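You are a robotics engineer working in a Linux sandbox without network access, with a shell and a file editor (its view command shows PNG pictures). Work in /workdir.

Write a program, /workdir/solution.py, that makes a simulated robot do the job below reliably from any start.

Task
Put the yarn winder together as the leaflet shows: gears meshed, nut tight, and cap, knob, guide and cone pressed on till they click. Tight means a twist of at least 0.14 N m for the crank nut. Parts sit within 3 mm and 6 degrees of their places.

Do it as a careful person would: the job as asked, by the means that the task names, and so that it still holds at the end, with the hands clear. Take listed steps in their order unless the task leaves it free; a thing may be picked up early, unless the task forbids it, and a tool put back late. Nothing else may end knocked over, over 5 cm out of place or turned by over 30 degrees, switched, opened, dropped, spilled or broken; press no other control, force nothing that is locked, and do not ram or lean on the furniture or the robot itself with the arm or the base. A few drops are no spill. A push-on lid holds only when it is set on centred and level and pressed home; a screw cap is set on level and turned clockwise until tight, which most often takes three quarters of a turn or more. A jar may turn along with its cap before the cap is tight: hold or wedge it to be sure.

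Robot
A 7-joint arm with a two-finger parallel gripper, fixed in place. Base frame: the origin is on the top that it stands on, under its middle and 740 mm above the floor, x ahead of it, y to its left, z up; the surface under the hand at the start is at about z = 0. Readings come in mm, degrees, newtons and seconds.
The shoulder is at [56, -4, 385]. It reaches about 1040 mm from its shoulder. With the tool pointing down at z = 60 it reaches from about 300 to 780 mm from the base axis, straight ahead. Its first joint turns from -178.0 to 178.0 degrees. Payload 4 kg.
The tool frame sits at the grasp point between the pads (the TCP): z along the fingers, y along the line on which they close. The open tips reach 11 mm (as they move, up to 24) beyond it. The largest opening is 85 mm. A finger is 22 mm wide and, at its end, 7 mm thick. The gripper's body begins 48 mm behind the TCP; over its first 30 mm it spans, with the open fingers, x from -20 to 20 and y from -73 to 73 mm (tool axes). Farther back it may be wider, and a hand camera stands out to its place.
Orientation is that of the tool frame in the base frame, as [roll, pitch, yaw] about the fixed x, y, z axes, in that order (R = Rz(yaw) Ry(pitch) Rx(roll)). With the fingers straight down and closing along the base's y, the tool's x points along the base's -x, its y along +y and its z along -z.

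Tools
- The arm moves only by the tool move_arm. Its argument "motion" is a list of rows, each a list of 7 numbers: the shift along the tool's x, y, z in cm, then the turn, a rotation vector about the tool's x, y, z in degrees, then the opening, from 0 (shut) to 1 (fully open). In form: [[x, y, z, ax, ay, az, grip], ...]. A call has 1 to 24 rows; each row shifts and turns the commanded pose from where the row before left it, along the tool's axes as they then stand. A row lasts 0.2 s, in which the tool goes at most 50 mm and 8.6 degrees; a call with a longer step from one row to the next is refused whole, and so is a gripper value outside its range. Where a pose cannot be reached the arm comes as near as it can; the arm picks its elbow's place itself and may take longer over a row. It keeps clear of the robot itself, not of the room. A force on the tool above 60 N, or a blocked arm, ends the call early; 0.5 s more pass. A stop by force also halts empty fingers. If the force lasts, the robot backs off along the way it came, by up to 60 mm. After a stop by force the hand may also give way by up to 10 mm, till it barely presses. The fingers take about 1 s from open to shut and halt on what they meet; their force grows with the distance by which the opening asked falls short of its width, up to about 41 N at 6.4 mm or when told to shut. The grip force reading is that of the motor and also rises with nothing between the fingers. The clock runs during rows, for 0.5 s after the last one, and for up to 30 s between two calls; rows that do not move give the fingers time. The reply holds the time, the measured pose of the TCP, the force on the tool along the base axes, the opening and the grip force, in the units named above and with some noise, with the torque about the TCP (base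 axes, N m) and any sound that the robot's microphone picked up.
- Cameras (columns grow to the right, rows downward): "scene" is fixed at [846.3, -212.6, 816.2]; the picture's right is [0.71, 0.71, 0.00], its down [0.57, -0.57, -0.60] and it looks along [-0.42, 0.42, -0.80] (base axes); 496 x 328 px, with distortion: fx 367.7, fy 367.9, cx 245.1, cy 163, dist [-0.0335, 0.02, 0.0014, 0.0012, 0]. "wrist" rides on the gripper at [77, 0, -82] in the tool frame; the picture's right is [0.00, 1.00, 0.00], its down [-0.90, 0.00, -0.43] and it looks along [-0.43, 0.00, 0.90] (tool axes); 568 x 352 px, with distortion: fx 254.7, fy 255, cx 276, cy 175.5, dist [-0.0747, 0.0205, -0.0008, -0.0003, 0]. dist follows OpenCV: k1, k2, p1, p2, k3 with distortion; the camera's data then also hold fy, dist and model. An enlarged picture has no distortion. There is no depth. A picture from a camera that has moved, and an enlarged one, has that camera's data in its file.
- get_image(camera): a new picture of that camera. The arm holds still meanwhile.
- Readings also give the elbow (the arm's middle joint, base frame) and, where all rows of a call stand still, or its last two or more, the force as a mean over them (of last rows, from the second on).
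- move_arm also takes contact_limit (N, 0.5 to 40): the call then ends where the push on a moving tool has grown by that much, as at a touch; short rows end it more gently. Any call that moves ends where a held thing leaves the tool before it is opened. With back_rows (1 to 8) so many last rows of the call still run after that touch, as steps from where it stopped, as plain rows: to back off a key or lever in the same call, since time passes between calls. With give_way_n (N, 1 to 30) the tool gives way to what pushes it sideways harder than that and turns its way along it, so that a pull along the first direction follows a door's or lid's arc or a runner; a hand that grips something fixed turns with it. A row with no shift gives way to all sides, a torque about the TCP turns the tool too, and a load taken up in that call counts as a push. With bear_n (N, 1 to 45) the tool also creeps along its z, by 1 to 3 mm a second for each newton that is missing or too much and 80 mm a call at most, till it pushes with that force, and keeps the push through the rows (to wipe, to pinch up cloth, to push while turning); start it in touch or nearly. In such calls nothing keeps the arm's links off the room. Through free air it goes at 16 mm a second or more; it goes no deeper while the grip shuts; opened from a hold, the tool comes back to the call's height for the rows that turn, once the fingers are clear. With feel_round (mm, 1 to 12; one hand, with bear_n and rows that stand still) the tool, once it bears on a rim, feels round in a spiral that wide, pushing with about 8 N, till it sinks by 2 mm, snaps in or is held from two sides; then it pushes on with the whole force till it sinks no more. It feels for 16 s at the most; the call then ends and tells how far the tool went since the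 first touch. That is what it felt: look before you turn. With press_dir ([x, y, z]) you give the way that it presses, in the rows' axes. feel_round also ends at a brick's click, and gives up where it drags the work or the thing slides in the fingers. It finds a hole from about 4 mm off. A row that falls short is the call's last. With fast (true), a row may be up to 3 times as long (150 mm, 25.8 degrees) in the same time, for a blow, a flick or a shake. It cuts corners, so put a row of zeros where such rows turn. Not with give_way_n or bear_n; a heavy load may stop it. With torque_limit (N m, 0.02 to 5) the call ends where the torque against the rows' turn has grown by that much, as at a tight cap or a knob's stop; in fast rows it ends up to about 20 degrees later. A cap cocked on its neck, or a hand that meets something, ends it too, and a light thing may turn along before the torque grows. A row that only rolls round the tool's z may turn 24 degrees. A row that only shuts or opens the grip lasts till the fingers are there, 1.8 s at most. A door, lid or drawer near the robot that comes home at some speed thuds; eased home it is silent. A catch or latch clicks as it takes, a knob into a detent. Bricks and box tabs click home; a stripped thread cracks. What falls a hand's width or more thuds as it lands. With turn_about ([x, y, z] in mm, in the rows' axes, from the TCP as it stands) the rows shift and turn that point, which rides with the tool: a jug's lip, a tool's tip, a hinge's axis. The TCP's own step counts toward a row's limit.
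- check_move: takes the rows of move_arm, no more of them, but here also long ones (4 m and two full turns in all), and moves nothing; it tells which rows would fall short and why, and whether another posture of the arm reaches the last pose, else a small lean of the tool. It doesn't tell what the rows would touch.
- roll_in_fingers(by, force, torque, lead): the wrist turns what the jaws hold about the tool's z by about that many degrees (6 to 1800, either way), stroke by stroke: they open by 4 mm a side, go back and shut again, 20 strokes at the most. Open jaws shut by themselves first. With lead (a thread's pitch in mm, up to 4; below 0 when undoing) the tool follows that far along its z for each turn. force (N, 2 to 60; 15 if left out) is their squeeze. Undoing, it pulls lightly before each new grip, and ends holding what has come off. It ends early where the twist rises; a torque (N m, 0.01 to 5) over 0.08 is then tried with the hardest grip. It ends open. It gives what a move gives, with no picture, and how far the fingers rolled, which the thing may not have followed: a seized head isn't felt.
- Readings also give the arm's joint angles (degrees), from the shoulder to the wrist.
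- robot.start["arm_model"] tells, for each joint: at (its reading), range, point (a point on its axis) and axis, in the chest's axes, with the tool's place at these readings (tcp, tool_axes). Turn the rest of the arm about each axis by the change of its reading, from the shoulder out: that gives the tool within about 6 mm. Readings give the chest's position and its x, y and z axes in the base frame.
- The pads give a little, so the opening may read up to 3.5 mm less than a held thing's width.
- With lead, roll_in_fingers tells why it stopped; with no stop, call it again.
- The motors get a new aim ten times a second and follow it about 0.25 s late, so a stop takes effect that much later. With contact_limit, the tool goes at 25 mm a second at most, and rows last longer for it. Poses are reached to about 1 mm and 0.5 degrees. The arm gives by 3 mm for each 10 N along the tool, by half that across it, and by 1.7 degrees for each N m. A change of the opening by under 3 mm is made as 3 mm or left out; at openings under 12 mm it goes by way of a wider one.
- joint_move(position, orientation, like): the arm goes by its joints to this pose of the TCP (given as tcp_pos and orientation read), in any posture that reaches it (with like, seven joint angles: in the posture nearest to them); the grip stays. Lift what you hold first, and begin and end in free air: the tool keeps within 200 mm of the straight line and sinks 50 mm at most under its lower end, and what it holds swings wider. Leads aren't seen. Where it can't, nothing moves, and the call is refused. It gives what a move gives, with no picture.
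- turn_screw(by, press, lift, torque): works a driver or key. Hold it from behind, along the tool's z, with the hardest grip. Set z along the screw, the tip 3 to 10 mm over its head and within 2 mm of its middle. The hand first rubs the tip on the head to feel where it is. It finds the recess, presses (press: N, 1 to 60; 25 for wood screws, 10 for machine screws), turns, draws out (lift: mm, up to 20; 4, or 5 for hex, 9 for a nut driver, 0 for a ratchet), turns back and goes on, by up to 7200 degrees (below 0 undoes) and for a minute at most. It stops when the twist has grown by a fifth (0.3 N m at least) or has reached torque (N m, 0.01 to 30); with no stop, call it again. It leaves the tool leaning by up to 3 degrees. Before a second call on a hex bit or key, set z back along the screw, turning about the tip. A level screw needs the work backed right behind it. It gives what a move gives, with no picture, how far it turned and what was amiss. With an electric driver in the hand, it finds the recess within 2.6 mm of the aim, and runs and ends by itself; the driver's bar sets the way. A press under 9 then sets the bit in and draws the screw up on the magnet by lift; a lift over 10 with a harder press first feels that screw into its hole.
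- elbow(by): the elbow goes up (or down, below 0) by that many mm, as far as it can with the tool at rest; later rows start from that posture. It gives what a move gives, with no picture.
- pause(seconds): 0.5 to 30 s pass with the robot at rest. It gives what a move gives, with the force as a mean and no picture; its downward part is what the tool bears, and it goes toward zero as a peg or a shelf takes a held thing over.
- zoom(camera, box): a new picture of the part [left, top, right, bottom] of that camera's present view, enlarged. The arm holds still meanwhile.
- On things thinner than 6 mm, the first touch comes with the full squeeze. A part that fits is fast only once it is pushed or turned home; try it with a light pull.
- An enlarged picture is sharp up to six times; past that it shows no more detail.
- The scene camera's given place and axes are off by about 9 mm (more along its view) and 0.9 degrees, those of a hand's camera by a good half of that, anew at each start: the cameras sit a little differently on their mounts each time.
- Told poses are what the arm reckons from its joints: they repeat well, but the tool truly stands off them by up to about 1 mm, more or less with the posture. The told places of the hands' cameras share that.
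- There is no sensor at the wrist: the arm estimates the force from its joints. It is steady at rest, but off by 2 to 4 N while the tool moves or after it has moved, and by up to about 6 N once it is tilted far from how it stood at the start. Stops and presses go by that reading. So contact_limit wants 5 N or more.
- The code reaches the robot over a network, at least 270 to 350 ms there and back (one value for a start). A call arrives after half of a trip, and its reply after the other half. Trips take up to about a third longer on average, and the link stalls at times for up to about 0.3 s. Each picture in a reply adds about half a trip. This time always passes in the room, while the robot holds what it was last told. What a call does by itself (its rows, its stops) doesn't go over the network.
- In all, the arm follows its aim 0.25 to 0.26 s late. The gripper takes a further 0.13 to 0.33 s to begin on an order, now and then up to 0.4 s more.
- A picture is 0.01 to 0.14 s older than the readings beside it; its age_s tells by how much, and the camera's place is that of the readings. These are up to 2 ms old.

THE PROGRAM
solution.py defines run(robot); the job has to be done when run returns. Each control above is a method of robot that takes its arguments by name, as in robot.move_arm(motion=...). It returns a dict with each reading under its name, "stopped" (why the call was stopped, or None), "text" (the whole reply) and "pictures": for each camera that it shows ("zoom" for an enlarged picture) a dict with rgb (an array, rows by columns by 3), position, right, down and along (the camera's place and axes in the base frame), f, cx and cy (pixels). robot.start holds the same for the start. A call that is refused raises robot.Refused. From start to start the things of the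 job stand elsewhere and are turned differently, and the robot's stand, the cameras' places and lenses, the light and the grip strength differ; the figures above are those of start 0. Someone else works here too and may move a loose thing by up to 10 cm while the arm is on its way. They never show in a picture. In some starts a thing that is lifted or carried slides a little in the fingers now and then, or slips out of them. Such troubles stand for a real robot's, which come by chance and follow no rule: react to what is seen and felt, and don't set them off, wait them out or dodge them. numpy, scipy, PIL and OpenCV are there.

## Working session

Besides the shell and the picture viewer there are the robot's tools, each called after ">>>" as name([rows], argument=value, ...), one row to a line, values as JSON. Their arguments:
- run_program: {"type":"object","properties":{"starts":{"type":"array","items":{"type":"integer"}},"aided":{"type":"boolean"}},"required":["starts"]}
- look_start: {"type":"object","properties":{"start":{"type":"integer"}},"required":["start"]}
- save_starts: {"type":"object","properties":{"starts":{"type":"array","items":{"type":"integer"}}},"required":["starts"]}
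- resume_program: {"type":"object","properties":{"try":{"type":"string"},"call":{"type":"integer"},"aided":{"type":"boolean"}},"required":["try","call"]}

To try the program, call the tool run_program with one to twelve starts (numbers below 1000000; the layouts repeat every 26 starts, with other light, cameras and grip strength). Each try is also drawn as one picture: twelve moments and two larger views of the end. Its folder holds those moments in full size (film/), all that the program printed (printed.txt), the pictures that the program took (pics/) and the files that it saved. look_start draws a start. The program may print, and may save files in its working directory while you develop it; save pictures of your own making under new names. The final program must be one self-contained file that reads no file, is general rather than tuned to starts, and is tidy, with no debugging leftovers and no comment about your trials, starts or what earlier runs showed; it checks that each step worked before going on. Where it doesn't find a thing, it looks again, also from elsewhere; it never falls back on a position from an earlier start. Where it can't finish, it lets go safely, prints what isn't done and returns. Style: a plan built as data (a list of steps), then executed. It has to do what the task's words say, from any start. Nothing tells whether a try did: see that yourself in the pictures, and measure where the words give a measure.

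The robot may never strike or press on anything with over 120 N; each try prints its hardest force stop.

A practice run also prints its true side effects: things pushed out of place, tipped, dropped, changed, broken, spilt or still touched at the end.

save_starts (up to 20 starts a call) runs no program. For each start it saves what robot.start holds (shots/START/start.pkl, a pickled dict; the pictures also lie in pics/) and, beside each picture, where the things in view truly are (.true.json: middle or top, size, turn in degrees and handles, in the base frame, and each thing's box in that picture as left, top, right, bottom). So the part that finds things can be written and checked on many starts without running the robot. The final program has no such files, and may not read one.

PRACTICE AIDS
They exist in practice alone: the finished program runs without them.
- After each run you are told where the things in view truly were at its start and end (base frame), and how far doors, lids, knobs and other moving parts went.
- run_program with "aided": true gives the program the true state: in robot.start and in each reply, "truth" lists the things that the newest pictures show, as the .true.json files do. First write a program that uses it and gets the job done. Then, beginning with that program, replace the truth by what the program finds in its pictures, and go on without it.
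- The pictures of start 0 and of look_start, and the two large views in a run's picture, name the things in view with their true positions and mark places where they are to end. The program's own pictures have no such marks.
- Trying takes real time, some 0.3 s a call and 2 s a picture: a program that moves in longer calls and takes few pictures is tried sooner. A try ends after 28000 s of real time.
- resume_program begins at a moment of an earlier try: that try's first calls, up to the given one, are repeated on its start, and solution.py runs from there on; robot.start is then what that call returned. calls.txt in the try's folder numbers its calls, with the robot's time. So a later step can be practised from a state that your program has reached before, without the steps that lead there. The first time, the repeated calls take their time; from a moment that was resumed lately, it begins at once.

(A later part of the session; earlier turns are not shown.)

```bash
cd /workdir; cat src/50_plan.py
```

```text
# ------------------------------------------------------------------------------------- planning

STANDOFF = 55.0
PLAY = 9.0
SLANTS = (0, 18, 36, 45, 54, 63, 72, 90, 108, 126, 144, 162)
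BERTHS = ((16, 14), (8, 6), (2, 1))
SIGHT = turn(0, -15, 0) @ UP
LOOK_AXES = np.array([pointing(yaw, tilt) @ turn(0, 0, roll) @ DOWN for tilt in (0, 15, 30, 45, 60)
                      for yaw in range(0, 360, 30 if tilt else 360) for roll in range(0, 360, 20)])


@functools.cache
def hand_clouds(gap):
    """Points on the fingertips, and points on the rest of the hand, in the tool's frame."""
    solids = fingers(gap) + WRIST
    clouds = [np.vstack([solid.surface(step) for solid in some]) for some, step in ((solids[:4], 4), (solids[4:], 10))]
    return [cloud[np.min([solid.distance(cloud) for solid in solids], 0) > -1] for cloud in clouds]


@dataclass
class Holds:
    """Ways to hold a part at one width: the tool's poses in the part's frame, and their costs."""
    width: float
    poses: np.ndarray
    costs: np.ndarray


@functools.cache
def side_holds(part, slants, step=15):
    """The holds across the part's round stretch, `step` degrees apart, with the hand slanting within these bounds."""
    grip, found = part.grip, []
    tip = fingertip(grip.width)
    axis = np.outer(np.arange(grip.low, grip.high, 0.5), UP)
    for slant, depth, rise in itertools.product(SLANTS, (-3, 0, 2, 4, 8, 13), (0, 4, 10, 26, 46)):
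        axes = turn(0, slant, 0) @ DOWN
        height = grip.low + rise - depth * axes[2, 2] + 11 * abs(axes[2, 0])
        pose = frame(UP * height, axes) @ frame(UP * (depth - tip))
        across, _, along = carry(inverse(pose), axis).T
        held = (np.abs(across) < 10) & (along < tip - 1) & (along > tip - 36)
        if held.sum() >= 12 and slants[0] <= slant <= slants[1] and (slant or not depth):
            cost = 0.3 * rise + max(0, 20 - held.sum() / 2) + 3 * max(0, 0.25 * grip.width - (tip - along[held]).mean())
            for flip, price in ((180, 0), (0, 25)) if slant else ((0, 0),):
                found += [(spun(grip.axis, angle) @ spun(pose, flip), cost + price) for angle in range(0, 360, step)]
    return Holds(grip.width, np.reshape([pose for pose, _ in found], (-1, 4, 4)), np.array([cost for _, cost in found]))


@functools.cache
def end_holds(part):
    """The holds with a pad on each end of the part."""
    span = part.grip.ends
    depth = 5 - fingertip(span)
    found = [(frame(UP * span / 2, turn(0, 0, angle) @ turn(side, 0, 0)) @ frame((aside, 0, depth)), abs(aside))
             for angle in range(0, 360, 10) for side in (-90, 90) for aside in (-7, -4, 0, 4, 7)]
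    return Holds(span, *map(np.array, zip(*found)))


EYE_HOLDS = Holds(21, np.array([frame((0, 4, 113 + fingertip(21)), turn(0, 0, angle) @ DOWN) for angle in (-90, 90)]),
                  np.zeros(2))


def strain(poses, joint_count=7):
    """How awkward it is for so many of the arm's joints to work at each pose; infinite where they cannot."""
    tilts = np.degrees(np.arccos(np.clip(-poses[:, 2, 2], -1, 1)))
    costs = np.where(tilts < 80, (tilts / 16) ** 2 + 30 * np.abs(poses[:, 2, 1]), np.inf)
    if (tilts < 80).any():
        poses = poses[tilts < 80]
        stages = poses, poses @ frame(-UP * STANDOFF), frame(UP * 60) @ poses
        spare = np.min([leeway(joints_for(stage)[:, :joint_count]) for stage in stages], 0)
        costs[tilts < 80] += np.where(spare < 0, np.inf, np.maximum(15 - spare, 0))
    return costs


def effort(poses, joints):
    """The cost of the time that the arm takes from these joint angles to each pose."""
    return 0.05 * np.abs(joints_for(poses) - joints).max(1)


def crowding(poses, opening, room):
    """How close the open hand comes to other things at each pose; infinite where it may touch."""
    tips, body = hand_clouds(opening)
    costs = np.maximum(room.cramp(poses), room.cramp(poses @ frame(-UP * STANDOFF)), dtype=float)
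    for snag in room.snags:
        is_near = np.linalg.norm((poses - snag)[:, :3, 3], axis=1) < 80
        costs += 20 * is_near * (np.linalg.norm((poses - snag)[:, :3, :3], axis=(1, 2)) < 0.6)
    for cloud, back, aside, above, price in ((tips, 0, 2, 1.3, np.inf), (body, 0, 8, 5, np.inf),
                                             (body, STANDOFF, 8, 5, np.inf), (tips, 0, 4, 1.3, 25),
                                             (tips, 0, 8, 1.3, 8), (body, 0, 16, 12, 10)):
        left = np.isfinite(costs)
        costs[left] += np.where(room.clears(poses[left] @ frame(-UP * back), cloud, aside, above), 0, price)
    return costs


def fouling(part, holds, opening):
    """Infinite for each hold in which the open hand would meet the part itself."""
    costs = np.zeros(len(holds))
    for cloud, margin in zip(hand_clouds(opening), (1.2, 6)):
        points = carry_each(holds, cloud[cloud[:, 2] > -170])
        for solid in part.shape.solids:
            costs[solid.distance(points).min(1) < margin] = np.inf
    return costs


def cheapest(costs, further, count=1):
    """The `count` least of the finite sums of `costs` and `further(indices)`, as indices and sums.

    `further` is slow and never below zero, so it is reckoned only as far as it can matter.
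    """
    order = np.argsort(costs)[:np.isfinite(costs).sum()]
    sums = np.full(len(costs), np.inf)
    for start in range(0, len(order), 100):
        batch = order[start:start + 100]
        if (sums <= costs[batch[0]]).sum() >= count:
            break
        sums[batch] = costs[batch] + further(batch)
    best = np.argsort(sums)[:min(count, np.isfinite(sums).sum())]
    return best, sums[best]


@dataclass
class Transfer:
    """A hold on a part, at some width, and the poses to take the part from and to."""
    part: Thing
    width: float
    hold: np.ndarray
    source: np.ndarray
    target: np.ndarray
    cost: float


def picks(part, pose, holds, room, joints, count):
    """The best of the holds for taking the part where it is."""
    poses, opening = pose @ holds.poses, holds.width + PLAY

    def further(some):
        costs = crowding(poses[some], opening, room)
        costs[np.isfinite(costs)] += fouling(part, holds.poses[some[np.isfinite(costs)]], opening)
        return costs

    best, costs = cheapest(holds.costs + strain(poses) + effort(poses, joints), further, count)
    return Holds(holds.width, holds.poses[best], costs)


def transfer(part, pose, holds, targets, wishes, room):
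    """The best pair of a hold and a target for the part at `pose`, or None."""
    if not len(holds.poses):
        return None
    poses = (targets @ holds.poses[:, None]).reshape(-1, 4, 4)
    starts = np.repeat(joints_for(pose @ holds.poses), len(targets), 0)

    def further(some):
        return effort(poses[some], starts[some]) + crowding(poses[some], holds.width + PLAY, room)

    best, costs = cheapest((holds.costs[:, None] + wishes).ravel() + strain(poses), further)
    if not len(best):
        return None
    hold, target = divmod(best[0], len(targets))
    return Transfer(part, holds.width, holds.poses[hold], pose, targets[target], costs[0])


def swivel(part, pose, angle, holds, room):
    """The transfer that turns the part where it stands by as much of the angle as the hand can sweep."""
    if not len(holds.poses):
        raise Setback(f'there is no way to turn the {part.name}')
    shares = np.linspace(0, 1, 11)
    targets = np.array([spun(pose, np.clip(angle, -175, 175) * share) for share in shares])
    poses = (targets @ holds.poses[:, None]).reshape(-1, 4, 4)
    costs = strain(poses)
    costs[np.isfinite(costs)] += crowding(poses[np.isfinite(costs)], holds.width + PLAY, room)
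    costs, joints = costs.reshape(-1, len(shares)), joints_for(poses).reshape(-1, len(shares), 7)
    costs[:, 1:][np.abs(np.diff(joints, axis=1)).max(2) > 45] = np.inf
    costs = holds.costs[:, None] + np.maximum.accumulate(costs, 1) + 200 * (1 - shares)
    hold, target = divmod(costs.argmin(), len(shares))
    return Transfer(part, holds.width, holds.poses[hold], pose, targets[target], costs.min())


def parking(part, near, room):
    """Poses in which the part can be left on free table and taken up again easily, and their costs."""
    spots = grid(16, SHOULDER[:2] - (300, 700), (1000, 1400)).reshape(-1, 3)
    spare, headroom = room.space(spots) - part.shape.radius, room.space(spots, 200)
    reach = np.linalg.norm(spots - SHOULDER * (1, 1, 0), axis=1)
    costs = (0.03 * np.linalg.norm(spots - near, axis=1) + 0.4 * np.maximum(80 - spare, 0)
             + 0.12 * np.maximum(290 - headroom, 0) + 0.3 * np.maximum(np.abs(reach - 490) - 80, 0))
    costs[spare < 25] = np.inf
    targets, wishes = [], []
    for _ in range(4):
        spot, cost = spots[costs.argmin()], costs.min()
        costs[np.linalg.norm(spots - spot, axis=1) < 150] = np.inf
        for tilt in part.grip.tilts:
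            for away, roll in itertools.product(range(-150, 181, 30) if tilt else (0,), range(0, 360, 15)):
                axes = pointing(heading(SHOULDER - spot) + away, tilt) @ turn(0, 0, roll) @ part.grip.axis[:3, :3].T
                targets.append(shifted(part.laid(axes), spot))
                wishes.append(cost + 0.8 * angle_between(axes[:, 2], UP) + (0.3 * abs(abs(away) - 75) if tilt else 0))
    return np.array(targets), np.array(wishes)


def layings(part, pose, room, joints):
    """Transfers that lay the part elsewhere on the table: the best first, and each unlike those before."""
    targets, wishes = parking(part, carry(pose, part.shape.middle), room)
    kinds = [side_holds(part, (0, 72)), side_holds(part, (73, 180))] + ([end_holds(part)] if part.grip.ends else [])
    choices = [picks(part, pose, holds, room, joints, 60) for holds in kinds]
    last = pose
    while True:
        is_near = np.linalg.norm((targets - last)[:, :3, 3], axis=1) < 50
        wishes[is_near & (targets[:, :3, 2] @ last[:3, 2] > 0.8)] = np.inf
        plans = [plan for holds in choices if (plan := transfer(part, pose, holds, targets, wishes, room))]
        if not plans:
            return
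        plan = min(plans, key=lambda plan: plan.cost)
        last = plan.target
        yield plan


def drawing_out(part, pose, distance, room, room_below):
    """The transfer that slides the part so far away from the stand's deck, or None; `room_below` leaves the deck out.

    As a last resort the hand rolls past the last joint's limit, for which the arm makes up with its elbow.
    """
    holds, middle = side_holds(part, (0, 180), 4), carry(pose, part.shape.middle)
    shift = distance * max(circle(16), key=lambda way: DECK.distance(middle + 80 * way))
    starts, ends, opening = pose @ holds.poses, shifted(pose, shift) @ holds.poses, holds.width + PLAY
    cloud = np.vstack(hand_clouds(opening))

    def further(some):
        gaps = DECK.distance(carry_each(starts[some], cloud)).min(1)
        fits = (gaps > 3) & room.clears(starts[some] @ frame(-UP * STANDOFF), cloud, 4, 2)
        return (np.where(fits, 5 * np.maximum(12 - gaps, 0), np.inf) + fouling(part, holds.poses[some], opening)
                + crowding(starts[some], opening, room_below) + crowding(ends[some], opening, room_below))

    strains = sum(np.minimum(strain(poses), strain(poses, 6) + 100) for poses in (starts, ends))
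    best, costs = cheapest(holds.costs + strains, further)
    if not len(best) or room_below.space(middle + shift) < part.shape.radius:
        return None
    return Transfer(part, holds.width, holds.poses[best[0]], pose, shifted(pose, shift), costs[0])


def viewpoint(point, distance, wish, camera, joints, room, blockers):
    """The best pose from which to look at the point; `wish` prices the ways back to the camera and the joints."""
    axes = np.tile(LOOK_AXES, (3, 1, 1))
    stretch = np.repeat([1.0, 1.25, 1.6], len(LOOK_AXES))
    eyes = point - axes @ SIGHT * distance * stretch[:, None]
    poses = np.tile(frame(), (len(axes), 1, 1))
    poses[:, :3, :3], poses[:, :3, 3] = axes, eyes - axes @ camera.place[:3, 3]
    costs = strain(poses) + effort(poses, joints) + 40 * (stretch - 1) + wish(-axes @ SIGHT, joints_for(poses))
    cloud = np.vstack(hand_clouds(45))

    def further(some):
        hidden = np.any([solid.hides(eyes[some], point + UP * 4) for solid in blockers], 0)
        return 60 * hidden + room.cramp(poses[some]) + np.where(room.clears(poses[some], cloud, 24, 24), 0, np.inf)

    best, _ = cheapest(costs, further)
    if not len(best):
        raise Setback('there is no place to look from')
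    return poses[best[0]]


def sweep(start, end, step=1.5):
    """Joint angles from `start` to `end`, at most `step` apart."""
    return np.linspace(start, end, 2 + int(np.abs(end - start).max() / step))


def way_out(pose, cloud, room):
    """The lowest pose straight above this one at which the hand is clear, and the berth that it has there."""
    poses = np.array([shifted(pose, UP * rise) for rise in range(0, 105, 5)])
    spare = leeway(joints_for(poses))
    poses = poses[spare > min(spare[0], 0) - 3]
    for aside, above in BERTHS:
        clear = room.clears(poses, cloud, aside + 6, above + 3)
        if clear.any():
            return poses[clear.argmax()], (aside, above)
    return poses[-1], (0, -TALL)


def stepping_stones(joints, cloud, room):
    """Clear postures about this one: higher up, farther in or out, and more upright."""
    pose = poses_at(joints)[0]
    out = unit((pose[:3, 3] - SHOULDER) * (1, 1, 0))
    righting = unit(np.cross(pose[:3, 2], -UP)) * angle_between(pose[:3, 2], -UP)
    poses = np.array([frame(pose[:3, 3] + UP * rise + out * reach, turn(*righting * share) @ pose[:3, :3])
                      for rise in (20, 45, 80, 130, 200, 280) for reach in (-300, -150, -60, 0, 60, 150)
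                      for share in ((0, 0.5, 1) if length(righting) > 8 else (1,))])
    stones = joints_for(poses[(poses[:, :3, 3] - SHOULDER) @ out > 200])
    stones[:, 6] = np.clip(joints[6] + wrapped(stones[:, 6] - joints[6]), *JOINT_RANGES[6] * 0.98)
    return stones[(leeway(stones) > 0) & room.clears(poses_at(stones), cloud, *BERTHS[0])]


def route(ends, berths, trail, cloud, room):
    """The postures to pass on a low, quick and clear way between two; near each end its own berth will do.

    The way may also lead back through the postures of the `trail`.
    """
    nodes = np.vstack([ends, *trail, *(stepping_stones(end, cloud, room) for end in ends)])
    places = poses_at(nodes)[:, :3, 3]
    costs = 25 + np.abs(nodes[:, None] - nodes).max(-1) + 0.25 * np.abs(places[:, None, 2] - places[:, 2])
    costs += room.cramp(poses_at(nodes))

    def are_clear(poses):
        clear = room.clears(poses, cloud, *BERTHS[0])
        for place, berth in zip(places, berths):
            near = ~clear & (np.linalg.norm(poses[:, :3, 3] - place, axis=1) < 70)
            clear[near] = room.clears(poses[near], cloud, *berth)
        return clear.all() and poses[:, 2, 2].max() < -0.1

    @functools.cache
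    def is_clear(a, b):
        poses = poses_at(sweep(nodes[a], nodes[b]))
        return are_clear(poses[::8]) and are_clear(poses)

    for _ in range(1500):
        onward = csgraph.dijkstra(costs, indices=1, return_predecessors=True)[1]
        if onward[0] < 0:
            break
        path = [0]
        while path[-1] != 1:
            path.append(onward[path[-1]])
        blocked = [leg for leg in zip(path, path[1:]) if not is_clear(*leg)]
        if not blocked:
            return nodes[path[1:]]
        for a, b in blocked:
            costs[[a, b]] += 2
            costs[a, b] = costs[b, a] = np.inf
    raise Setback('there is no clear way for the hand')
```

```bash
cd /workdir; awk '/DROP yarn/{p=1} p' runs/060_start567/log.txt | grep -v "move_\|joint 0" | cut -c1-190; echo; awk '/DROP crank/{p=1} p' runs/060_start579/log.txt | grep -v "move_\|joint 0" | cut -c1-170 | head -70
```

```text
[ 833.2 #330] DROP yarn guide [-121.8  -25.9   51. ]
[ 837.1 #332] PRINT press in the guide: the yarn guide slipped out of the fingers
[ 837.1 #332] inspect yarn guide
[ 837.1 #332] look for yarn guide [502.2 113.2   0. ] 340
[ 844.3 #338] recognise yarn guide [494.8 124.1  38.5] s=0.20 sup=4 at [514.8 107.1   7.9] tilt 90.0 err [ -38.2   83.1 -214.1] ttilt 23
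[ 844.3 #340] recognise yarn guide [540.5  54.2  38.5] s=0.21 sup=5 at [505.6 121.2   8. ] tilt 89.9 err [ -47.4   97.2 -214. ] ttilt 23
[ 844.3 #340] look for yarn guide [502.2 113.2   0. ] 340
[ 856.0 #345] recognise yarn guide [482.7 337.   38.5] s=0.19 sup=3 at [462.1 387.5   8. ] tilt 90.1 err [-128.9  223.5 -214. ] ttilt 23
[ 856.0 #346] recognise yarn guide [552.6 148.4  38.5] s=0.14 sup=5 at [504.4  74.7   8. ] tilt 89.9 err [ -86.6  -89.3 -214. ] ttilt 23
[ 856.0 #346] look for yarn guide [445.5  29.2  28. ] 340
[ 866.4 #350] recognise yarn guide [421.8  78.5  38.5] s=0.11 sup=-3 at [463.1  10.6   8. ] tilt 90.0 err [  32.1 -118.4 -243. ] ttilt 25
[ 866.4 #351] recognise yarn guide [449.2  -6.7  38.5] s=0.06 sup=2 at [429.8   2.5  24. ] tilt 90.0 err [  -1.2 -126.5 -227. ] ttilt 25
[ 866.4 #351] look for yarn guide [745.5  29.2  28. ] 340
[ 875.7 #355] recognise yarn guide [771.6  69.4  38.5] s=0.14 sup=-11 at [757.8  33.    8. ] tilt 90.0 err [  40.8 -126.  -225. ] ttilt 40
[ 875.7 #356] recognise yarn guide [561.7  84.6  38.5] none
[ 875.7 #356] look for yarn guide [657.6 241.3  28. ] 340
[ 875.7 #356] REFUSED joint_move was refused: it found no way there; nothing moved
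[ 887.9 #362] recognise yarn guide [485.7 385.7  38.5] s=0.14 sup=0 at [409.7 516.    8. ] tilt 90.0 err [-248.3  377.  -242. ] ttilt 23
[ 887.9 #364] recognise yarn guide [668.2 172.8  38.5] s=0.21 sup=-1 at [644.6 247.6   7.9] tilt 90.1 err [ -13.4  108.6 -242.1] ttilt 23
[ 887.9 #364] look for yarn guide [445.5 329.2  28. ] 340
[ 897.9 #369] recognise yarn guide [476.6 419.1  38.5] s=0.22 sup=-0 at [465.6 394.2   8. ] tilt 90.1 err [ -82.4   64.2 -242. ] ttilt 23
[ 897.9 #370] recognise yarn guide [409.7 337.   38.5] s=0.08 sup=-20 at [440.4 335.9   8. ] tilt 90.0 err [-107.6    5.9 -242. ] ttilt 23
[ 897.9 #370] look for yarn guide [233.4 241.3  28. ] 340
[ 907.1 #375] recognise yarn guide [464.4 312.7  38.5] s=0.44 sup=20 at [425.8 425.7   8. ] tilt 90.0 err [  18.8  283.7 -162. ] ttilt 9
[ 907.1 #375] look for yarn guide [425.8 425.7   8. ] 230.0
[ 917.0 #380] recognise yarn guide [425.8 425.7   8. ] s=0.32 sup=15 at [360.5 652.8   8.1] tilt 90.4 err [-66.5 406.8 -70.9] ttilt 23
[ 917.0 #380] NOT CREDIBLE yarn guide
[ 917.0 #381] look for yarn guide [425.8 425.7   8. ] 340
[ 929.3 #387] recognise yarn guide [437.  367.4  38.5] s=0.16 sup=-7 at [460.1 426.1   8. ] tilt 89.9 err [  33.1  103.1 -222. ] ttilt 23
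[ 929.3 #388] recognise yarn guide [431.  449.5  38.5] s=0.10 sup=-3 at [457.5 461.6   8. ] tilt 90.0 err [  30.5  138.6 -222. ] ttilt 23
[ 929.3 #388] look for yarn guide [425.8 425.7   8. ] 340
[ 937.1 #392] recognise yarn guide [698.6 324.8  38.5] none
[ 937.1 #393] recognise yarn guide [659.1 376.5  38.5] none
[ 937.1 #393] look for yarn guide [445.5  29.2  28. ] 340
[ 947.4 #398] recognise yarn guide [510.   42.   38.5] s=0.20 sup=0 at [455.4   6.2  24. ] tilt 90.2 err [ -92.6  -23.8 -226. ] ttilt 23
[ 947.4 #399] recognise yarn guide [412.7  35.9  38.5] s=0.12 sup=-13 at [412.4  18.   36. ] tilt 90.0 err [-135.6  -13.  -214. ] ttilt 23
[ 947.4 #399] look for yarn guide [745.5  29.2  28. ] 340
[ 956.1 #403] recognise yarn guide [768.6  69.4  38.5] s=0.14 sup=-12 at [743.6  50.4   8. ] tilt 90.0 err [  -1.4  -60.6 -251. ] ttilt 35
[ 956.1 #405] recognise yarn guide [570.9  84.6  38.5] s=0.24 sup=3 at [565.6  95.    7.9] tilt 89.8 err [-179.4  -16.  -251.1] ttilt 35
[ 956.1 #405] look for yarn guide [657.6 241.3  28. ] 340
[ 969.1 #410] recognise yarn guide [589.1 224.5  38.5] s=0.22 sup=-0 at [667.7 210.6   8. ] tilt 90.1 err [ 112.7  -28.4 -242. ] ttilt 23
[ 969.1 #411] recognise yarn guide [695.6 233.6  38.5] s=0.14 sup=-14 at [692.8 208.4   8. ] tilt 89.8 err [ 137.8  -30.6 -242. ] ttilt 23
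[ 969.1 #411] look for yarn guide [445.5 329.2  28. ] 340
[ 980.8 #417] recognise yarn guide [431.  294.4  38.5] s=0.18 sup=-5 at [454.  361.9   8. ] tilt 90.1 err [  10.   174.9 -220. ] ttilt 82
[ 980.8 #418] recognise yarn guide [464.4 455.6  38.5] s=0.08 sup=-2 at [441.3 495.6   8. ] tilt 90.0 err [  -2.7  308.6 -220. ] ttilt 82
[ 980.8 #418] look for yarn guide [233.4 241.3  28. ] 340
[ 997.5 #424] recognise yarn guide [102.5 102.8  38.5] s=0.17 sup=8 at [43.6 21.7  8. ] tilt 90.1 err [-292.4 -221.3 -242. ] ttilt 23
[ 997.5 #425] recognise yarn guide [288.  257.9  38.5] s=0.13 sup=-16 at [203.5 256.5   8. ] tilt 90.0 err [-132.5   13.5 -242. ] ttilt 23
[ 997.5 #425] look for yarn guide [145.5  29.2  28. ] 340
[1005.1 #430] recognise yarn guide [163.3  90.6  38.5] s=0.17 sup=-6 at [77.4 12.   8. ] tilt 89.9 err [-144.6 -154.  -208. ] ttilt 10
[1005.1 #431] recognise yarn guide [135.9  11.6  38.5] s=0.10 sup=-15 at [82.2 15.4  8. ] tilt 90.0 err [-139.8 -150.6 -208. ] ttilt 10
[1005.1 #431] look for yarn guide [ 233.4 -183.    28. ] 340
[1019.6 #437] recognise yarn guide [ 210.6 -230.5   69.5] s=0.11 sup=-15 at [ 209.9 -171.    28. ] tilt 90.0 err [  69.9   52.  -223. ] ttilt 23
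[1019.6 #438] recognise yarn guide [ 229.1 -133.3   69.5] s=0.12 sup=-17 at [ 226. -165.   28.] tilt 90.0 err [  86.   58. -223.] ttilt 23
[1019.6 #438] look for yarn guide [ 445.5 -270.8   28. ] 340
[1036.4 #443] recognise yarn guide [ 394.5 -225.7   38.5] s=0.13 sup=-11 at [ 457.1 -270.6    8. ] tilt 90.0 err [  65.1  -86.6 -243. ] ttilt 23
[1036.4 #444] recognise yarn guide [ 443.1 -310.8   38.5] s=0.13 sup=-11 at [ 460.2 -268.7    8. ] tilt 90.0 err [  68.2  -84.7 -243. ] ttilt 23
[1036.4 #444] look for yarn guide [ 657.6 -183.    28. ] 340
[1048.6 #449] PRINT press in the guide: the yarn guide is nowhere to be seen
[1048.6 #449] inspect yarn guide
[1048.6 #449] look for yarn guide [425.8 425.7   8. ] 340
[1061.3 #455] recognise yarn guide [415.8 391.7  38.5] s=0.19 sup=8 at [441.9 479.8   8. ] tilt 90.0 err [  12.9  155.8 -222. ] ttilt 23
[1061.3 #456] recognise yarn guide [431.  504.3  38.5] s=0.15 sup=7 at [442.8 466.    8. ] tilt 90.0 err [  13.8  142.  -222. ] ttilt 23
[1061.3 #456] look for yarn guide [425.8 425.7   8. ] 340
[1073.7 #460] look for yarn guide [445.5  29.2  28. ] 340
[1082.1 #466] recognise yarn guide [427.9 -61.4  38.5] s=0.45 sup=31 at [436.9 -36.8   7.9] tilt 89.5 err [-111.1  -68.8 -242.1] ttilt 23
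[1082.1 #466] NOT CREDIBLE yarn guide
[1082.1 #468] recognise yarn guide [ 294.1 -170.9   38.5] s=0.26 sup=14 at [ 253.4 -197.3    8. ] tilt 90.1 err [-294.6 -229.3 -242. ] ttilt 23
[1082.1 #468] look for yarn guide [745.5  29.2  28. ] 340
[1091.9 #473] recognise yarn guide [537.4  51.1  38.5] s=0.20 sup=-3 at [566.8  96.    7.9] tilt 89.9 err [-177.2  -16.  -250.1] ttilt 34
[1091.9 #475] recognise yarn guide [762.5  75.4  38.5] s=0.17 sup=-8 at [769.4  71.6  69.5] tilt 0.5 err [  25.4  -40.4 -188.5] ttilt 34
[1091.9 #475] look for yarn guide [657.6 241.3  28. ] 340
[1106.0 #479] recognise yarn guide [671.2 279.2  38.5] s=0.09 sup=-22 at [690.5 305.    8. ] tilt 90.0 err [  29.5  166.  -242. ] ttilt 23
[1106.0 #481] recognise yarn guide [786.8 334.   38.5] s=0.25 sup=5 at [797.4 366.5   7.9] tilt 90.4 err [ 136.4  227.5 -242.1] ttilt 23
[1106.0 #481] look for yarn guide [445.5 329.2  28. ] 340
[1124.2 #487] recognise yarn guide [382.3 306.6  38.5] s=0.20 sup=-2 at [451.  337.7   8. ] tilt 90.0 err [ 107.    11.7 -243. ] ttilt 23
[1124.2 #488] recognise yarn guide [431.  111.9  38.5] none
[1124.2 #488] look for yarn guide [233.4 241.3  28. ] 340
[1136.6 #489] PRINT Traceback (most recent call last):
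  File "solution.py", line 2208, in run
    try: _run(robot)
         ~~~~^^^^^^^
  File "solution.py", line 2103, in run
    if not job.attempt(step):
           ~~~~~~~~~~~^^^^^^
  File "solution.py", line 2124, in new
    r = old(self, *a, **k)
  File "solution.py", line 2124, in new
    r = old(self, *a, **k)
  File "solution.py", line 2124, in new
    r = old(self, *a, **k)
  File "solution.py", line 2053, in attempt
    step.action(self, *step.arguments)
    ~~~~~~~~~~~^^^^^^^^^^^^^^^^^^^^^^^
  File "solution.py", line 2006, in mount
    plan = self.choose_transfer(seat)
  File "solution.py", line 1871, in choose_transfer
    hand.inspect(part)
    ~~~~~~~~~~~~^^^^^^
  File "solution.py", line 2124, in new
    r = old(self, *a, **k)
  File "solution.py", line 1632, in inspect
    self.seek(thing)
    ~~~~~~~~~^^^^^^^
  File "solution.py", line 1624, in seek
    self.look_anew(thing, point, 340)
    ~~~~~~~~~~~~~~^^^^^^^^^^^^^^^^^^^
  File "solution.py", line 2124, in new
    r = old(self, *a, **k)
  File "solution.py", line 1613, in look_anew
    self.look_at(point, distance, wish, thing)
    ~~~~~~~~~~~~^^^^^^^^^^^^^^^^^^^^^^^^^^^^^^
  File "solution.py", line 1601, in look_at
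    self.travel(viewpoint(point, distance, wish, self.camera, self.arm.joints, self.world.room(),
    ~~~~~~~~~~~^^^^^^^^^^^^^^^^^^^^^^^^^^^^^^^^^^^^^^^^^^^^^^^^^^^^^^^^^^^^^^^^^^^^^^^^^^^^^^^^^^
                          self.world.blockers(*subjects)))
                          ^^^^^^^^^^^^^^^^^^^^^^^^^^^^^^^^
  File "solution.py", line 1598, in travel
    self.check_way(arm.go(goal))
                   ~~~~~~^^^^^^
  File "solution.py", line 475, in go
    return self.follow([between for a, b in zip([self.aim, *poses], poses) for between in line(a, b)])
           ~~~~~~~~~~~^^^^^^^^^^^^^^^^^^^^^^^^^^^^^^^^^^^^^^^^^^^^^^^^^^^^^^^^^^^^^^^^^^^^^^^^^^^^^^^^
  File "solution.py", line 463, in follow
              ~~~~~~~~~^^^^^^^^^^^^^^^^^^^^^^^^^^^^^^^^^^^^
  File "solution.py", line 2123, in new
    if before: before(self, *a, **k)
               ~~~~~~^^^^^^^^^^^^^^^
  File "solution.py", line 2177, in _guard
    if _S['t'] - _S.setdefault('t_step', 0) > _STEP_LIMIT or _S['t'] > _LIMIT: raise RuntimeError('dev time limit')
                                                                               ^^^^^^^^^^^^^^^^^^^^^^^^^^^^^^^^^^^^
RuntimeError: dev time limit

[1136.6 #489] END cpu 126

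[ 297.4 #163] DROP crank nut [ 36.3 -37.8  70.9]
[ 300.9 #165] PRINT put on the nut: the crank nut slipped out of the fingers
[ 300.9 #165] inspect crank nut
[ 300.9 #165] look for crank nut [385.6  21.4   0. ] 340
[ 314.3 #170] recognise crank nut [183.9 286.4   7.5] s=0.44 sup=21 at [182.3 288.2  13. ] tilt 89.8 err [-1.7 -2.8  0. ] ttilt 90
[ 314.3 #170] look for crank nut [182.3 288.2  13. ] 230.0
[ 323.3 #173] recognise crank nut [182.3 288.2  13. ] s=0.33 sup=13 at [180.5 293.4   7.5] tilt 180.0 err [-3.5  2.4 -5.5] ttilt 90
[ 323.3 #175] recognise crank nut [187.1 286.4   7.5] s=0.32 sup=9 at [185.  286.1   7.5] tilt 0.0 err [ 1.  -4.9 -5.5] ttilt 90
[ 323.3 #175] look for crank nut [182.3 288.2  13. ] 340
[ 333.0 #179] look for crank nut [182.3 288.2  13. ] 340
[ 339.8 #183] look for crank nut [445.6  28.2  28. ] 340
[ 345.8 #187] recognise crank nut [ 486.1 -136.1    7.5] none
[ 345.8 #188] recognise crank nut [ 395.1 -207.6    7.5] none
[ 345.8 #188] look for crank nut [745.6  28.2  28. ] 340
[ 351.6 #191] look for crank nut [657.8 240.3  28. ] 340
[ 359.3 #195] recognise crank nut [749.4 318.9   7.5] none
[ 359.3 #196] recognise crank nut [814.4 237.7   7.5] none
[ 359.3 #196] look for crank nut [445.6 328.2  28. ] 340
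[ 366.2 #200] recognise crank nut [687.6 390.4   7.5] none
[ 366.2 #201] recognise crank nut [729.9 432.7   7.5] none
[ 366.2 #201] look for crank nut [233.5 240.3  28. ] 340
[ 379.2 #206] recognise crank nut [349.6  -9.3   7.5] none
[ 379.2 #207] recognise crank nut [96.1 91.4  7.5] s=0.14 sup=-7 at [93.5 66.2 13. ] tilt 90.0 err [ -90.5 -224.8   -0. ] ttilt 90
[ 379.2 #207] look for crank nut [145.6  28.2  28. ] 340
[ 385.4 #210] look for crank nut [ 233.5 -183.9   28. ] 340
[ 397.1 #216] recognise crank nut [339.9 -51.6   7.5] s=0.33 sup=5 at [349.8 -53.    7.5] tilt 0.0 err [ 165.8 -344.    -5.5] ttilt 90
[ 397.1 #217] recognise crank nut [408.1 -71.1   7.5] s=0.26 sup=2 at [397.7 -71.   13. ] tilt 90.1 err [ 213.7 -362.     0. ] ttilt 90
[ 397.1 #217] look for crank nut [ 445.6 -271.8   28. ] 340
[ 407.6 #222] recognise crank nut [369.1 -80.8   7.5] s=0.21 sup=5 at [375.2 -65.2   7.5] tilt 0.0 err [ 191.2 -356.2   -5.5] ttilt 90
[ 407.6 #223] recognise crank nut [ 489.4 -477.3    7.5] none
[ 407.6 #223] look for crank nut [ 657.8 -183.9   28. ] 340
[ 422.5 #228] recognise crank nut [ 359.4 -240.1    7.5] none
[ 422.5 #229] recognise crank nut [ 391.9 -210.8    7.5] none
[ 422.5 #229] PRINT put on the nut: the crank nut is nowhere to be seen
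[ 422.5 #229] inspect crank nut
[ 422.5 #229] look for crank nut [182.3 288.2  13. ] 340
[ 435.5 #234] recognise crank nut [183.9 286.4   7.5] s=0.31 sup=9 at [188.7 286.3  13. ] tilt 89.8 err [ 4.7 -4.7 -0. ] ttilt 90
[ 435.5 #234] look for crank nut [182.3 288.2  13. ] 340
[ 443.1 #238] recognise crank nut [183.9 286.4   7.5] s=0.37 sup=16 at [183.4 290.9  13. ] tilt 90.1 err [-0.6 -0.1  0. ] ttilt 90
[ 443.1 #238] look for crank nut [445.6  28.2  28. ] 340
[ 455.1 #243] recognise crank nut [430.9 -48.3   7.5] none
[ 455.1 #244] recognise crank nut [486.1 -80.8   7.5] none
[ 455.1 #244] look for crank nut [745.6  28.2  28. ] 340
[ 462.0 #248] recognise crank nut [547.9  71.9   7.5] s=0.26 sup=3 at [553.6  72.7  13. ] tilt 90.0 err [ 369.6 -218.3   -0. ] ttilt 90
[ 462.0 #249] recognise crank nut [515.4  39.4   7.5] none
[ 462.0 #249] look for crank nut [657.8 240.3  28. ] 340
[ 470.2 #253] recognise crank nut [814.4 429.4   7.5] none
[ 470.2 #254] recognise crank nut [856.6 400.2   7.5] none
[ 470.2 #254] look for crank nut [445.6 328.2  28. ] 340
[ 484.4 #259] recognise crank nut [544.6 114.2   7.5] none
[ 484.4 #260] recognise crank nut [430.9 -48.3   7.5] none
[ 484.4 #260] look for crank nut [233.5 240.3  28. ] 340
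[ 492.9 #265] recognise crank nut [112.4 260.4   7.5] none
[ 492.9 #266] recognise crank nut [187.1 286.4   7.5] s=0.38 sup=15 at [188.  284.7  13. ] tilt 90.0 err [ 4.  -6.3 -0. ] ttilt 90
[ 492.9 #266] look for crank nut [145.6  28.2  28. ] 340
[ 501.7 #270] look for crank nut [ 233.5 -183.9   28. ] 340
[ 512.3 #276] recognise crank nut [ 313.9 -269.3    7.5] none
[ 512.3 #277] recognise crank nut [ 222.9 -279.1    7.5] none
[ 512.3 #277] look for crank nut [ 445.6 -271.8   28. ] 340
[ 521.7 #281] recognise crank nut [473.1   0.4   7.5] none
[ 521.7 #282] recognise crank nut [447.1 -25.6   7.5] none
[ 521.7 #282] look for crank nut [ 657.8 -183.9   28. ] 340
[ 537.8 #287] recognise crank nut [ 391.9 -207.6    7.5] none
[ 537.8 #287] PRINT put on the nut: the crank nut is nowhere to be seen
[ 537.8 #287] inspect crank nut
[ 537.8 #287] look for crank nut [182.3 288.2  13. ] 340
[ 548.5 #292] recognise crank nut [92.9 94.7  7.5] s=0.16 sup=-2 at [72.6 81.9 13. ] tilt 90.0 err [-111.4 -209.1    0. ] ttilt 90
[ 548.5 #293] recognise crank nut [183.9 286.4   7.5] s=0.34 sup=12 at [184.8 292.2  13. ] tilt 90.0 err [ 0.8  1.2 -0. ] ttilt 90
[ 548.5 #293] look for crank nut [182.3 288.2  13. ] 340
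[ 557.5 #297] recognise crank nut [183.9 286.4   7.5] s=0.40 sup=18 at [183.5 289.6  13. ] tilt 90.1 err [-0.5 -1.4 -0. ] ttilt 90
```

```bash
cd /workdir; awk '/DROP yarn/{p=1} p' runs/060_start584/log.txt | grep -v "joint 0" | cut -c1-200
```

```text
[ 836.9 #325] DROP yarn guide [-109.3  -36.2   51.5]
[ 838.6 #326]     move_ 1  [457.9 211.2 101.6] tilt 54 F [ 0.8  0.1 -1.1] g 46.2  
[ 840.4 #327]     move_ 1  [457.8 211.2 101.4] tilt 54 F [ 0.8  0.3 -1.1] g 0.0  
[ 840.4 #327] PRINT press in the guide: the yarn guide slipped out of the fingers
[ 840.4 #327] inspect yarn guide
[ 840.4 #327] look for yarn guide [457.8 211.2   0. ] 340
[ 849.1 #330]     move_ 2  [393.5 248.9 234.6] tilt 15 F [-0.4  1.2 -1.8] g 0.0  
[ 849.1 #333] recognise yarn guide [447.  156.3  38.5] s=0.42 sup=35 at [490.  127.5   8. ] tilt 90.1 err [ 2.   6.5 -0. ] ttilt 90
[ 849.1 #333] look for yarn guide [490.  127.5   8. ] 230.0
[ 858.2 #335]     move_ 2  [500.4 144.6 147.9] tilt 15 F [ 0.6  1.7 -0.6] g 0.0  
[ 858.2 #337] recognise yarn guide [490.  127.5   8. ] s=0.40 sup=30 at [493.  128.2   7.9] tilt 90.1 err [ 5.   7.2 -0.1] ttilt 90
[ 858.2 #338] TAKE yarn guide cost 59 width 16 tilts 28 63 to [455.4 245.   16.7] hold [10.8 18.8 43.8]
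[ 867.0 #340]     move_ 2  [492.9 120.7  78.8] tilt 28 F [ 2.  -0.2 -0.8] g 24.8  
[ 867.0 #341] measure yarn guide s=0.22 sup=0 at [491.7 127.8   8. ] tilt 90.0 err [ 3.7  6.8 -0. ] ttilt 90 moved [-1.26, -0.5, 0.04] [-0.1 -0.1 -0.4]
[ 868.8 #342]     move_ 2  [486.  125.8  65.1] tilt 27 F [1.8 1.4 0.1] g 24.8  
[ 871.4 #343]     move_ 8 {'contact_limit': 9} [475.  133.1  37.7] tilt 27 F [ 2.4  1.  -1. ] g 24.8  ['stopped in row 8: the force on the tool changed by as much as was asked; the commanded pose now 
[ 873.7 #344]     move_ 7  [495.1 117.6  87.7] tilt 27 F [ 1.2  1.5 -0.9] g 24.8  
[ 873.7 #344] PRINT press in the guide: the fingers met something beside the yarn guide
[ 873.7 #344] inspect yarn guide
[ 873.7 #344] look for yarn guide [491.7 127.8   8. ] 230.0
[ 880.5 #347]     move_ 2  [492.1 214.4 118.7] tilt 45 F [-1.5 -0.4 -0.2] g 0.0  
[ 880.5 #349] recognise yarn guide [491.7 127.8   8. ] s=0.38 sup=28 at [490.4 122.8   8. ] tilt 89.9 err [ 1.4 -0.2  0. ] ttilt 90
[ 880.5 #350] TAKE yarn guide cost 23 width 16 tilts 27 63 to [455.4 245.   16.7] hold [ -0.  -21.7  43.8]
[ 892.6 #352]     move_ 2  [495.3 125.4  78.2] tilt 27 F [ 0.5  1.2 -0.6] g 24.8  
[ 892.6 #353] measure yarn guide s=0.37 sup=22 at [488.7 124.1   8.1] tilt 90.3 err [-0.3  1.1  0.1] ttilt 90 moved [-1.61, 1.29, 0.07] [0.2 0.3 0.6]
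[ 894.5 #354]     move_ 2  [487.8 129.6  65.1] tilt 27 F [2.8 0.9 0.1] g 24.8  
[ 897.0 #355]     move_ 8 {'contact_limit': 9} [470.3 136.1  29.9] tilt 27 F [2.  1.2 0.3] g 24.8  
[ 898.6 #356]     move_ 1  [470.4 136.2  29.5] tilt 28 F [1.4 1.5 0.2] g 15.9  
[ 900.1 #357]     move_ 3  [470.8 135.7  54. ] tilt 28 F [ 0.5  1.  -1.5] g 15.9  
[ 911.7 #360]     move_ 2  [455.6 223.7  94.7] tilt 63 F [ 2.6  0.6 -0.7] g 15.9  
[ 913.0 #361]     move_ 2  [455.7 223.9  86.1] tilt 63 F [2.2 0.3 0.1] g 15.9  
[ 916.2 #362]     move_ 12 {'contact_limit': 8} [455.9 224.1  60.7] tilt 63 F [ 3.1 -2.3  5.1] g 15.9  
[ 916.2 #362] threaded 0.6 off [0.7 0.6]
[ 916.2 #362] let go at [456.1 245.6  17.3] in base [-119.7    0.6   17.3]
[ 917.7 #363]     move_ 3  [455.9 223.8  60.6] tilt 63 F [ 3.5 -0.4  4.3] g 15.9  
[ 919.6 #364]     move_ 1  [455.9 223.7  60.6] tilt 63 F [ 3.8 -1.1  0.2] g 24.4  
[ 921.8 #365]     move_ 7  [455.7 173.8  83.7] tilt 63 F [ 3.5  1.6 -2.3] g 24.4  
[ 921.8 #365] look for yarn guide [455.4 245.   82.2] 230.0
[ 923.6 #366]     move_ 3  [455.5 174.  127.8] tilt 63 F [ 3.8  0.4 -2. ] g 24.4  
[ 931.7 #369]     move_ 2  [455.2 225.3 222. ] tilt 15 F [ 0.4  0.4 -2. ] g 0.0  
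[ 931.7 #371] recognise yarn guide [455.4 245.   82.2] s=0.36 sup=20 at [456.3 245.9  85.4] tilt 0.9 err [1.3 0.9 2.4] ttilt 0
[ 946.8 #374]     move_ 2  [455.7 240.9 208.8] tilt 0 F [ 0.1  0.6 -0.1] g 30.0  
[ 946.8 #375] measure yarn guide s=0.44 sup=30 at [455.4 245.5  82.2] tilt 0.6 err [ 0.4  0.5 -0.8] ttilt 0 moved [0.01, 0.56, -0.03] [ 0.1 -0.6  0. ]
[ 948.7 #376]     move_ 2  [453.9 241.4 194.1] tilt 1 F [1.1 1.3 0.9] g 30.0  
[ 951.2 #377]     move_ 8 {'contact_limit': 9} [454.5 241.6 153.2] tilt 1 F [ 1.2  1.3 -0.3] g 30.0  
[ 952.8 #378]     move_ 1  [454.6 241.6 153.7] tilt 1 F [ 1.7  1.3 -0.2] g 20.0  
[ 957.3 #379]     move_ 18  [451.8 244.7 153.3] tilt 1 F [ 1.  -0.8  0.4] g 20.0  
[ 961.8 #380]     move_ 18  [455.5 249.3 153.7] tilt 1 F [-1.9  1.7 -0.8] g 20.0  
[ 961.8 #380] let go at [453.2 245.   16.7] in base [-122.7    0.1   16.7]
[ 963.2 #381]     move_ 3  [455.3 248.9 153.7] tilt 1 F [-1.1  1.9 -1.5] g 20.0  
[ 964.7 #382]     move_ 1  [456.1 247.9 153.6] tilt 1 F [ 1.3  1.7 -1.1] g 30.3  
[ 966.7 #383]     move_ 6  [456.8 248.5 208.3] tilt 1 F [ 1.7  2.  -1.5] g 30.3  
[ 966.7 #383] look for yarn guide [455.4 245.   82.2] 230.0
[ 975.2 #387]     move_ 2  [498.5 169.6 193.2] tilt 45 F [ 1.9  1.  -0.1] g 0.0  
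[ 975.2 #389] recognise yarn guide [455.4 245.   82.2] s=0.49 sup=36 at [445.  264.   69.7] tilt 0.2 err [-11.   20.  -13.3] ttilt 0
[ 988.6 #391]     move_ 2  [452.8 247.9 208.6] tilt 0 F [ 1.  -0.2 -2. ] g 30.0  
[ 988.6 #392] measure yarn guide s=0.47 sup=34 at [455.3 245.7  82.2] tilt 0.6 err [-0.7  1.7 -0.8] ttilt 0 moved [-0.14, 0.7, -0.05] [ 0.3 -0.5  0. ]
[ 990.5 #393]     move_ 2  [451.4 247.8 194.2] tilt 1 F [ 2.4  0.7 -1.3] g 30.0  
[ 992.9 #394]     move_ 8 {'contact_limit': 9} [451.6 248.3 153.8] tilt 1 F [1.9 1.3 1.2] g 30.0  
[ 994.8 #395]     move_ 1  [450.5 248.2 153.4] tilt 0 F [-0.1  1.1  1.9] g 10.7  
[ 996.4 #396]     move_ 1  [451.9 248.3 153.4] tilt 1 F [1.9 1.8 0.5] g 30.0  
[ 998.7 #397]     move_ 7  [451.4 248.1 209.2] tilt 1 F [ 1.4  0.7 -3. ] g 30.0  
[ 998.7 #397] PRINT press in the guide: the fingers did not close on the yarn guide
[ 998.7 #397] inspect yarn guide
[ 998.7 #397] look for yarn guide [455.3 245.7  82.2] 230.0
[1008.2 #399]     move_ 2  [470.4 230.  222.1] tilt 15 F [ 0.9  1.1 -1.3] g 0.0  
[1008.2 #401] recognise yarn guide [455.3 245.7  82.2] s=0.35 sup=16 at [448.4 247.9  69.5] tilt 0.3 err [ -6.6   3.9 -13.5] ttilt 0
[1008.2 #402] TAKE yarn guide cost 28 width 16 tilts 54 54 to [455.4 245.   16.7] hold [15.6 -9.  56.2]
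[1021.7 #405]     move_ 2  [414.4 300.2  93.1] tilt 54 F [0.6 0.1 1.6] g 24.8  
[1021.7 #406] measure yarn guide s=0.15 sup=-10 at [449.  249.8  69.5] tilt 0.6 err [ -6.    5.8 -13.5] ttilt 0 moved [0.56, 1.85, -0.04] [ 0.3 -0.3 -0. ]
[1021.7 #406] PRINT press in the guide: the yarn guide is not where it was seen
[1021.7 #406] inspect yarn guide
[1021.7 #406] look for yarn guide [448.4 247.9  69.5] 230.0
[1023.7 #407]     move_ 2  [414.2 300.  102.8] tilt 54 F [ 0.2  0.8 -0.4] g 24.8  
[1036.4 #410]     move_ 2  [458.7 265.2 209.2] tilt 15 F [1.  1.2 0.2] g 0.0  
[1036.4 #412] recognise yarn guide [448.4 247.9  69.5] s=0.45 sup=29 at [455.4 246.3  69.5] tilt 0.7 err [  0.4   2.3 -13.5] ttilt 0
[1036.4 #413] TAKE yarn guide cost 54 width 16 tilts 63 63 to [455.4 245.   16.7] hold [ -3.8 -14.   53.8]
[1050.4 #416]     move_ 2  [483.9 189.3  82.7] tilt 63 F [3.1 1.4 0. ] g 24.8  
[1050.4 #417] measure yarn guide s=0.40 sup=23 at [453.6 247.1  69.6] tilt 0.5 err [ -1.4   3.1 -13.4] ttilt 0 moved [-1.83, 0.74, 0.07] [-0.   0.2  0. ]
[1052.2 #418]     move_ 2  [476.2 202.6  76.3] tilt 63 F [ 3.3 -1.3  0.6] g 24.8  
[1054.7 #419]     move_ 8 {'contact_limit': 9} [459.6 234.4  58. ] tilt 63 F [ 3.  -0.6 -0.2] g 24.8  
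[1056.4 #420]     move_ 1  [460.3 234.   58.5] tilt 63 F [4.6 0.  0.5] g 15.5  
[1057.8 #421]     move_ 3  [460.1 234.1  82.2] tilt 63 F [ 3.7  0.5 -1.4] g 15.5  
[1059.3 #422]     move_ 3  [460.3 234.  111.7] tilt 63 F [ 3.1  0.9 -1. ] g 15.5  
[1076.7 #428]     move_ 2  [451.5 230.4 105.3] tilt 63 F [3.6 1.2 1.6] g 15.5  
[1078.0 #429]     move_ 2  [451.9 230.7  97.5] tilt 63 F [4.3 1.5 0.7] g 15.5  
[1081.3 #430]     move_ 12 {'contact_limit': 8} [451.9 232.8  69.7] tilt 63 F [5.2 3.  1.4] g 15.5  
[1081.3 #430] threaded -1.3 off [0.3 2.2]
[1082.9 #431]     move_ 4  [452.3 232.9  66.8] tilt 63 F [2.9 3.1 1.3] g 15.5  
[1084.6 #432]     move_ 4  [452.2 233.   64.2] tilt 63 F [3.4 1.4 0.2] g 15.5  
[1086.2 #433]     move_ 4  [451.9 233.6  62.1] tilt 63 F [ 5.  -0.2 -0.4] g 15.5  
[1088.1 #434]     move_ 5  [452.  233.9  97.6] tilt 63 F [ 4.3  0.2 -2.1] g 15.5  
[1088.1 #434] PRINT press in the guide: the yarn guide does not click
[1089.8 #435]     move_ 2  [452.  234.  106.8] tilt 63 F [ 3.3  0.8 -2.1] g 15.5  
[1107.4 #441]     move_ 2  [460.3 234.   82.5] tilt 63 F [3.  0.4 1. ] g 15.5  
[1108.7 #442]     move_ 2  [460.2 234.3  74.2] tilt 63 F [3.2 0.7 1.6] g 15.5  
[1111.5 #443]     move_ 12 {'contact_limit': 6} [460.8 234.   58.7] tilt 63 F [2.4 1.1 3.2] g 15.5  ['stopped in row 10: the force on the tool changed by as much as was asked; the commanded pose now l
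[1111.5 #443] let go at [454.8 247.1   4.2] in base [-121.     2.1    4.2]
[1111.5 #443] PRINT Traceback (most recent call last):
  File "solution.py", line 2208, in run
    try: _run(robot)
         ~~~~^^^^^^^
  File "solution.py", line 2103, in run
    if not job.attempt(step):
           ~~~~~~~~~~~^^^^^^
  File "solution.py", line 2124, in new
    r = old(self, *a, **k)
  File "solution.py", line 2124, in new
    r = old(self, *a, **k)
  File "solution.py", line 2124, in new
    r = old(self, *a, **k)
  File "solution.py", line 2052, in attempt
    self.hand.park_load()
    ~~~~~~~~~~~~~~~~~~~^^
  File "solution.py", line 1706, in park_load
    self.put_down(plan.target if plan else load.source)
    ~~~~~~~~~~~~~^^^^^^^^^^^^^^^^^^^^^^^^^^^^^^^^^^^^^^
  File "solution.py", line 1699, in put_down
    self.lower_load()
    ~~~~~~~~~~~~~~~^^
  File "solution.py", line 1694, in lower_load
    self.let_go(idle)
    ~~~~~~~~~~~^^^^^^
  File "solution.py", line 2124, in new
    r = old(self, *a, **k)
  File "solution.py", line 1680, in let_go
    self.arm.bear(1, idle)
    ~~~~~~~~~~~~~^^^^^^^^^
  File "solution.py", line 492, in bear
    self.slide(self.give(self.force - idle - UP * force), 1.5, rest=2)
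    ~~~~~~~~~~^^^^^^^^^^^^^^^^^^^^^^^^^^^^^^^^^^^^^^^^^^^^^^^^^^^^^^^^
  File "solution.py", line 479, in slide
    return self.follow(line(self.aim, shifted(self.aim, shift), step), rest)
           ~~~~~~~~~~~^^^^^^^^^^^^^^^^^^^^^^^^^^^^^^^^^^^^^^^^^^^^^^^^^^^^^^
  File "solution.py", line 463, in follow
    stopped = self.call('move_arm', motion=rows, **options)['stopped']
              ~~~~~~~~~^^^^^^^^^^^^^^^^^^^^^^^^^^^^^^^^^^^^
  File "solution.py", line 2123, in new
    if before: before(self, *a, **k)
               ~~~~~~^^^^^^^^^^^^^^^
  File "solution.py", line 2177, in _guard
    if _S['t'] - _S.setdefault('t_step', 0) > _STEP_LIMIT or _S['t'] > _LIMIT: raise RuntimeError('dev time limit')
                                                                               ^^^^^^^^^^^^^^^^^^^^^^^^^^^^^^^^^^^^
RuntimeError: dev time limit

[1111.5 #443] END cpu 86
```

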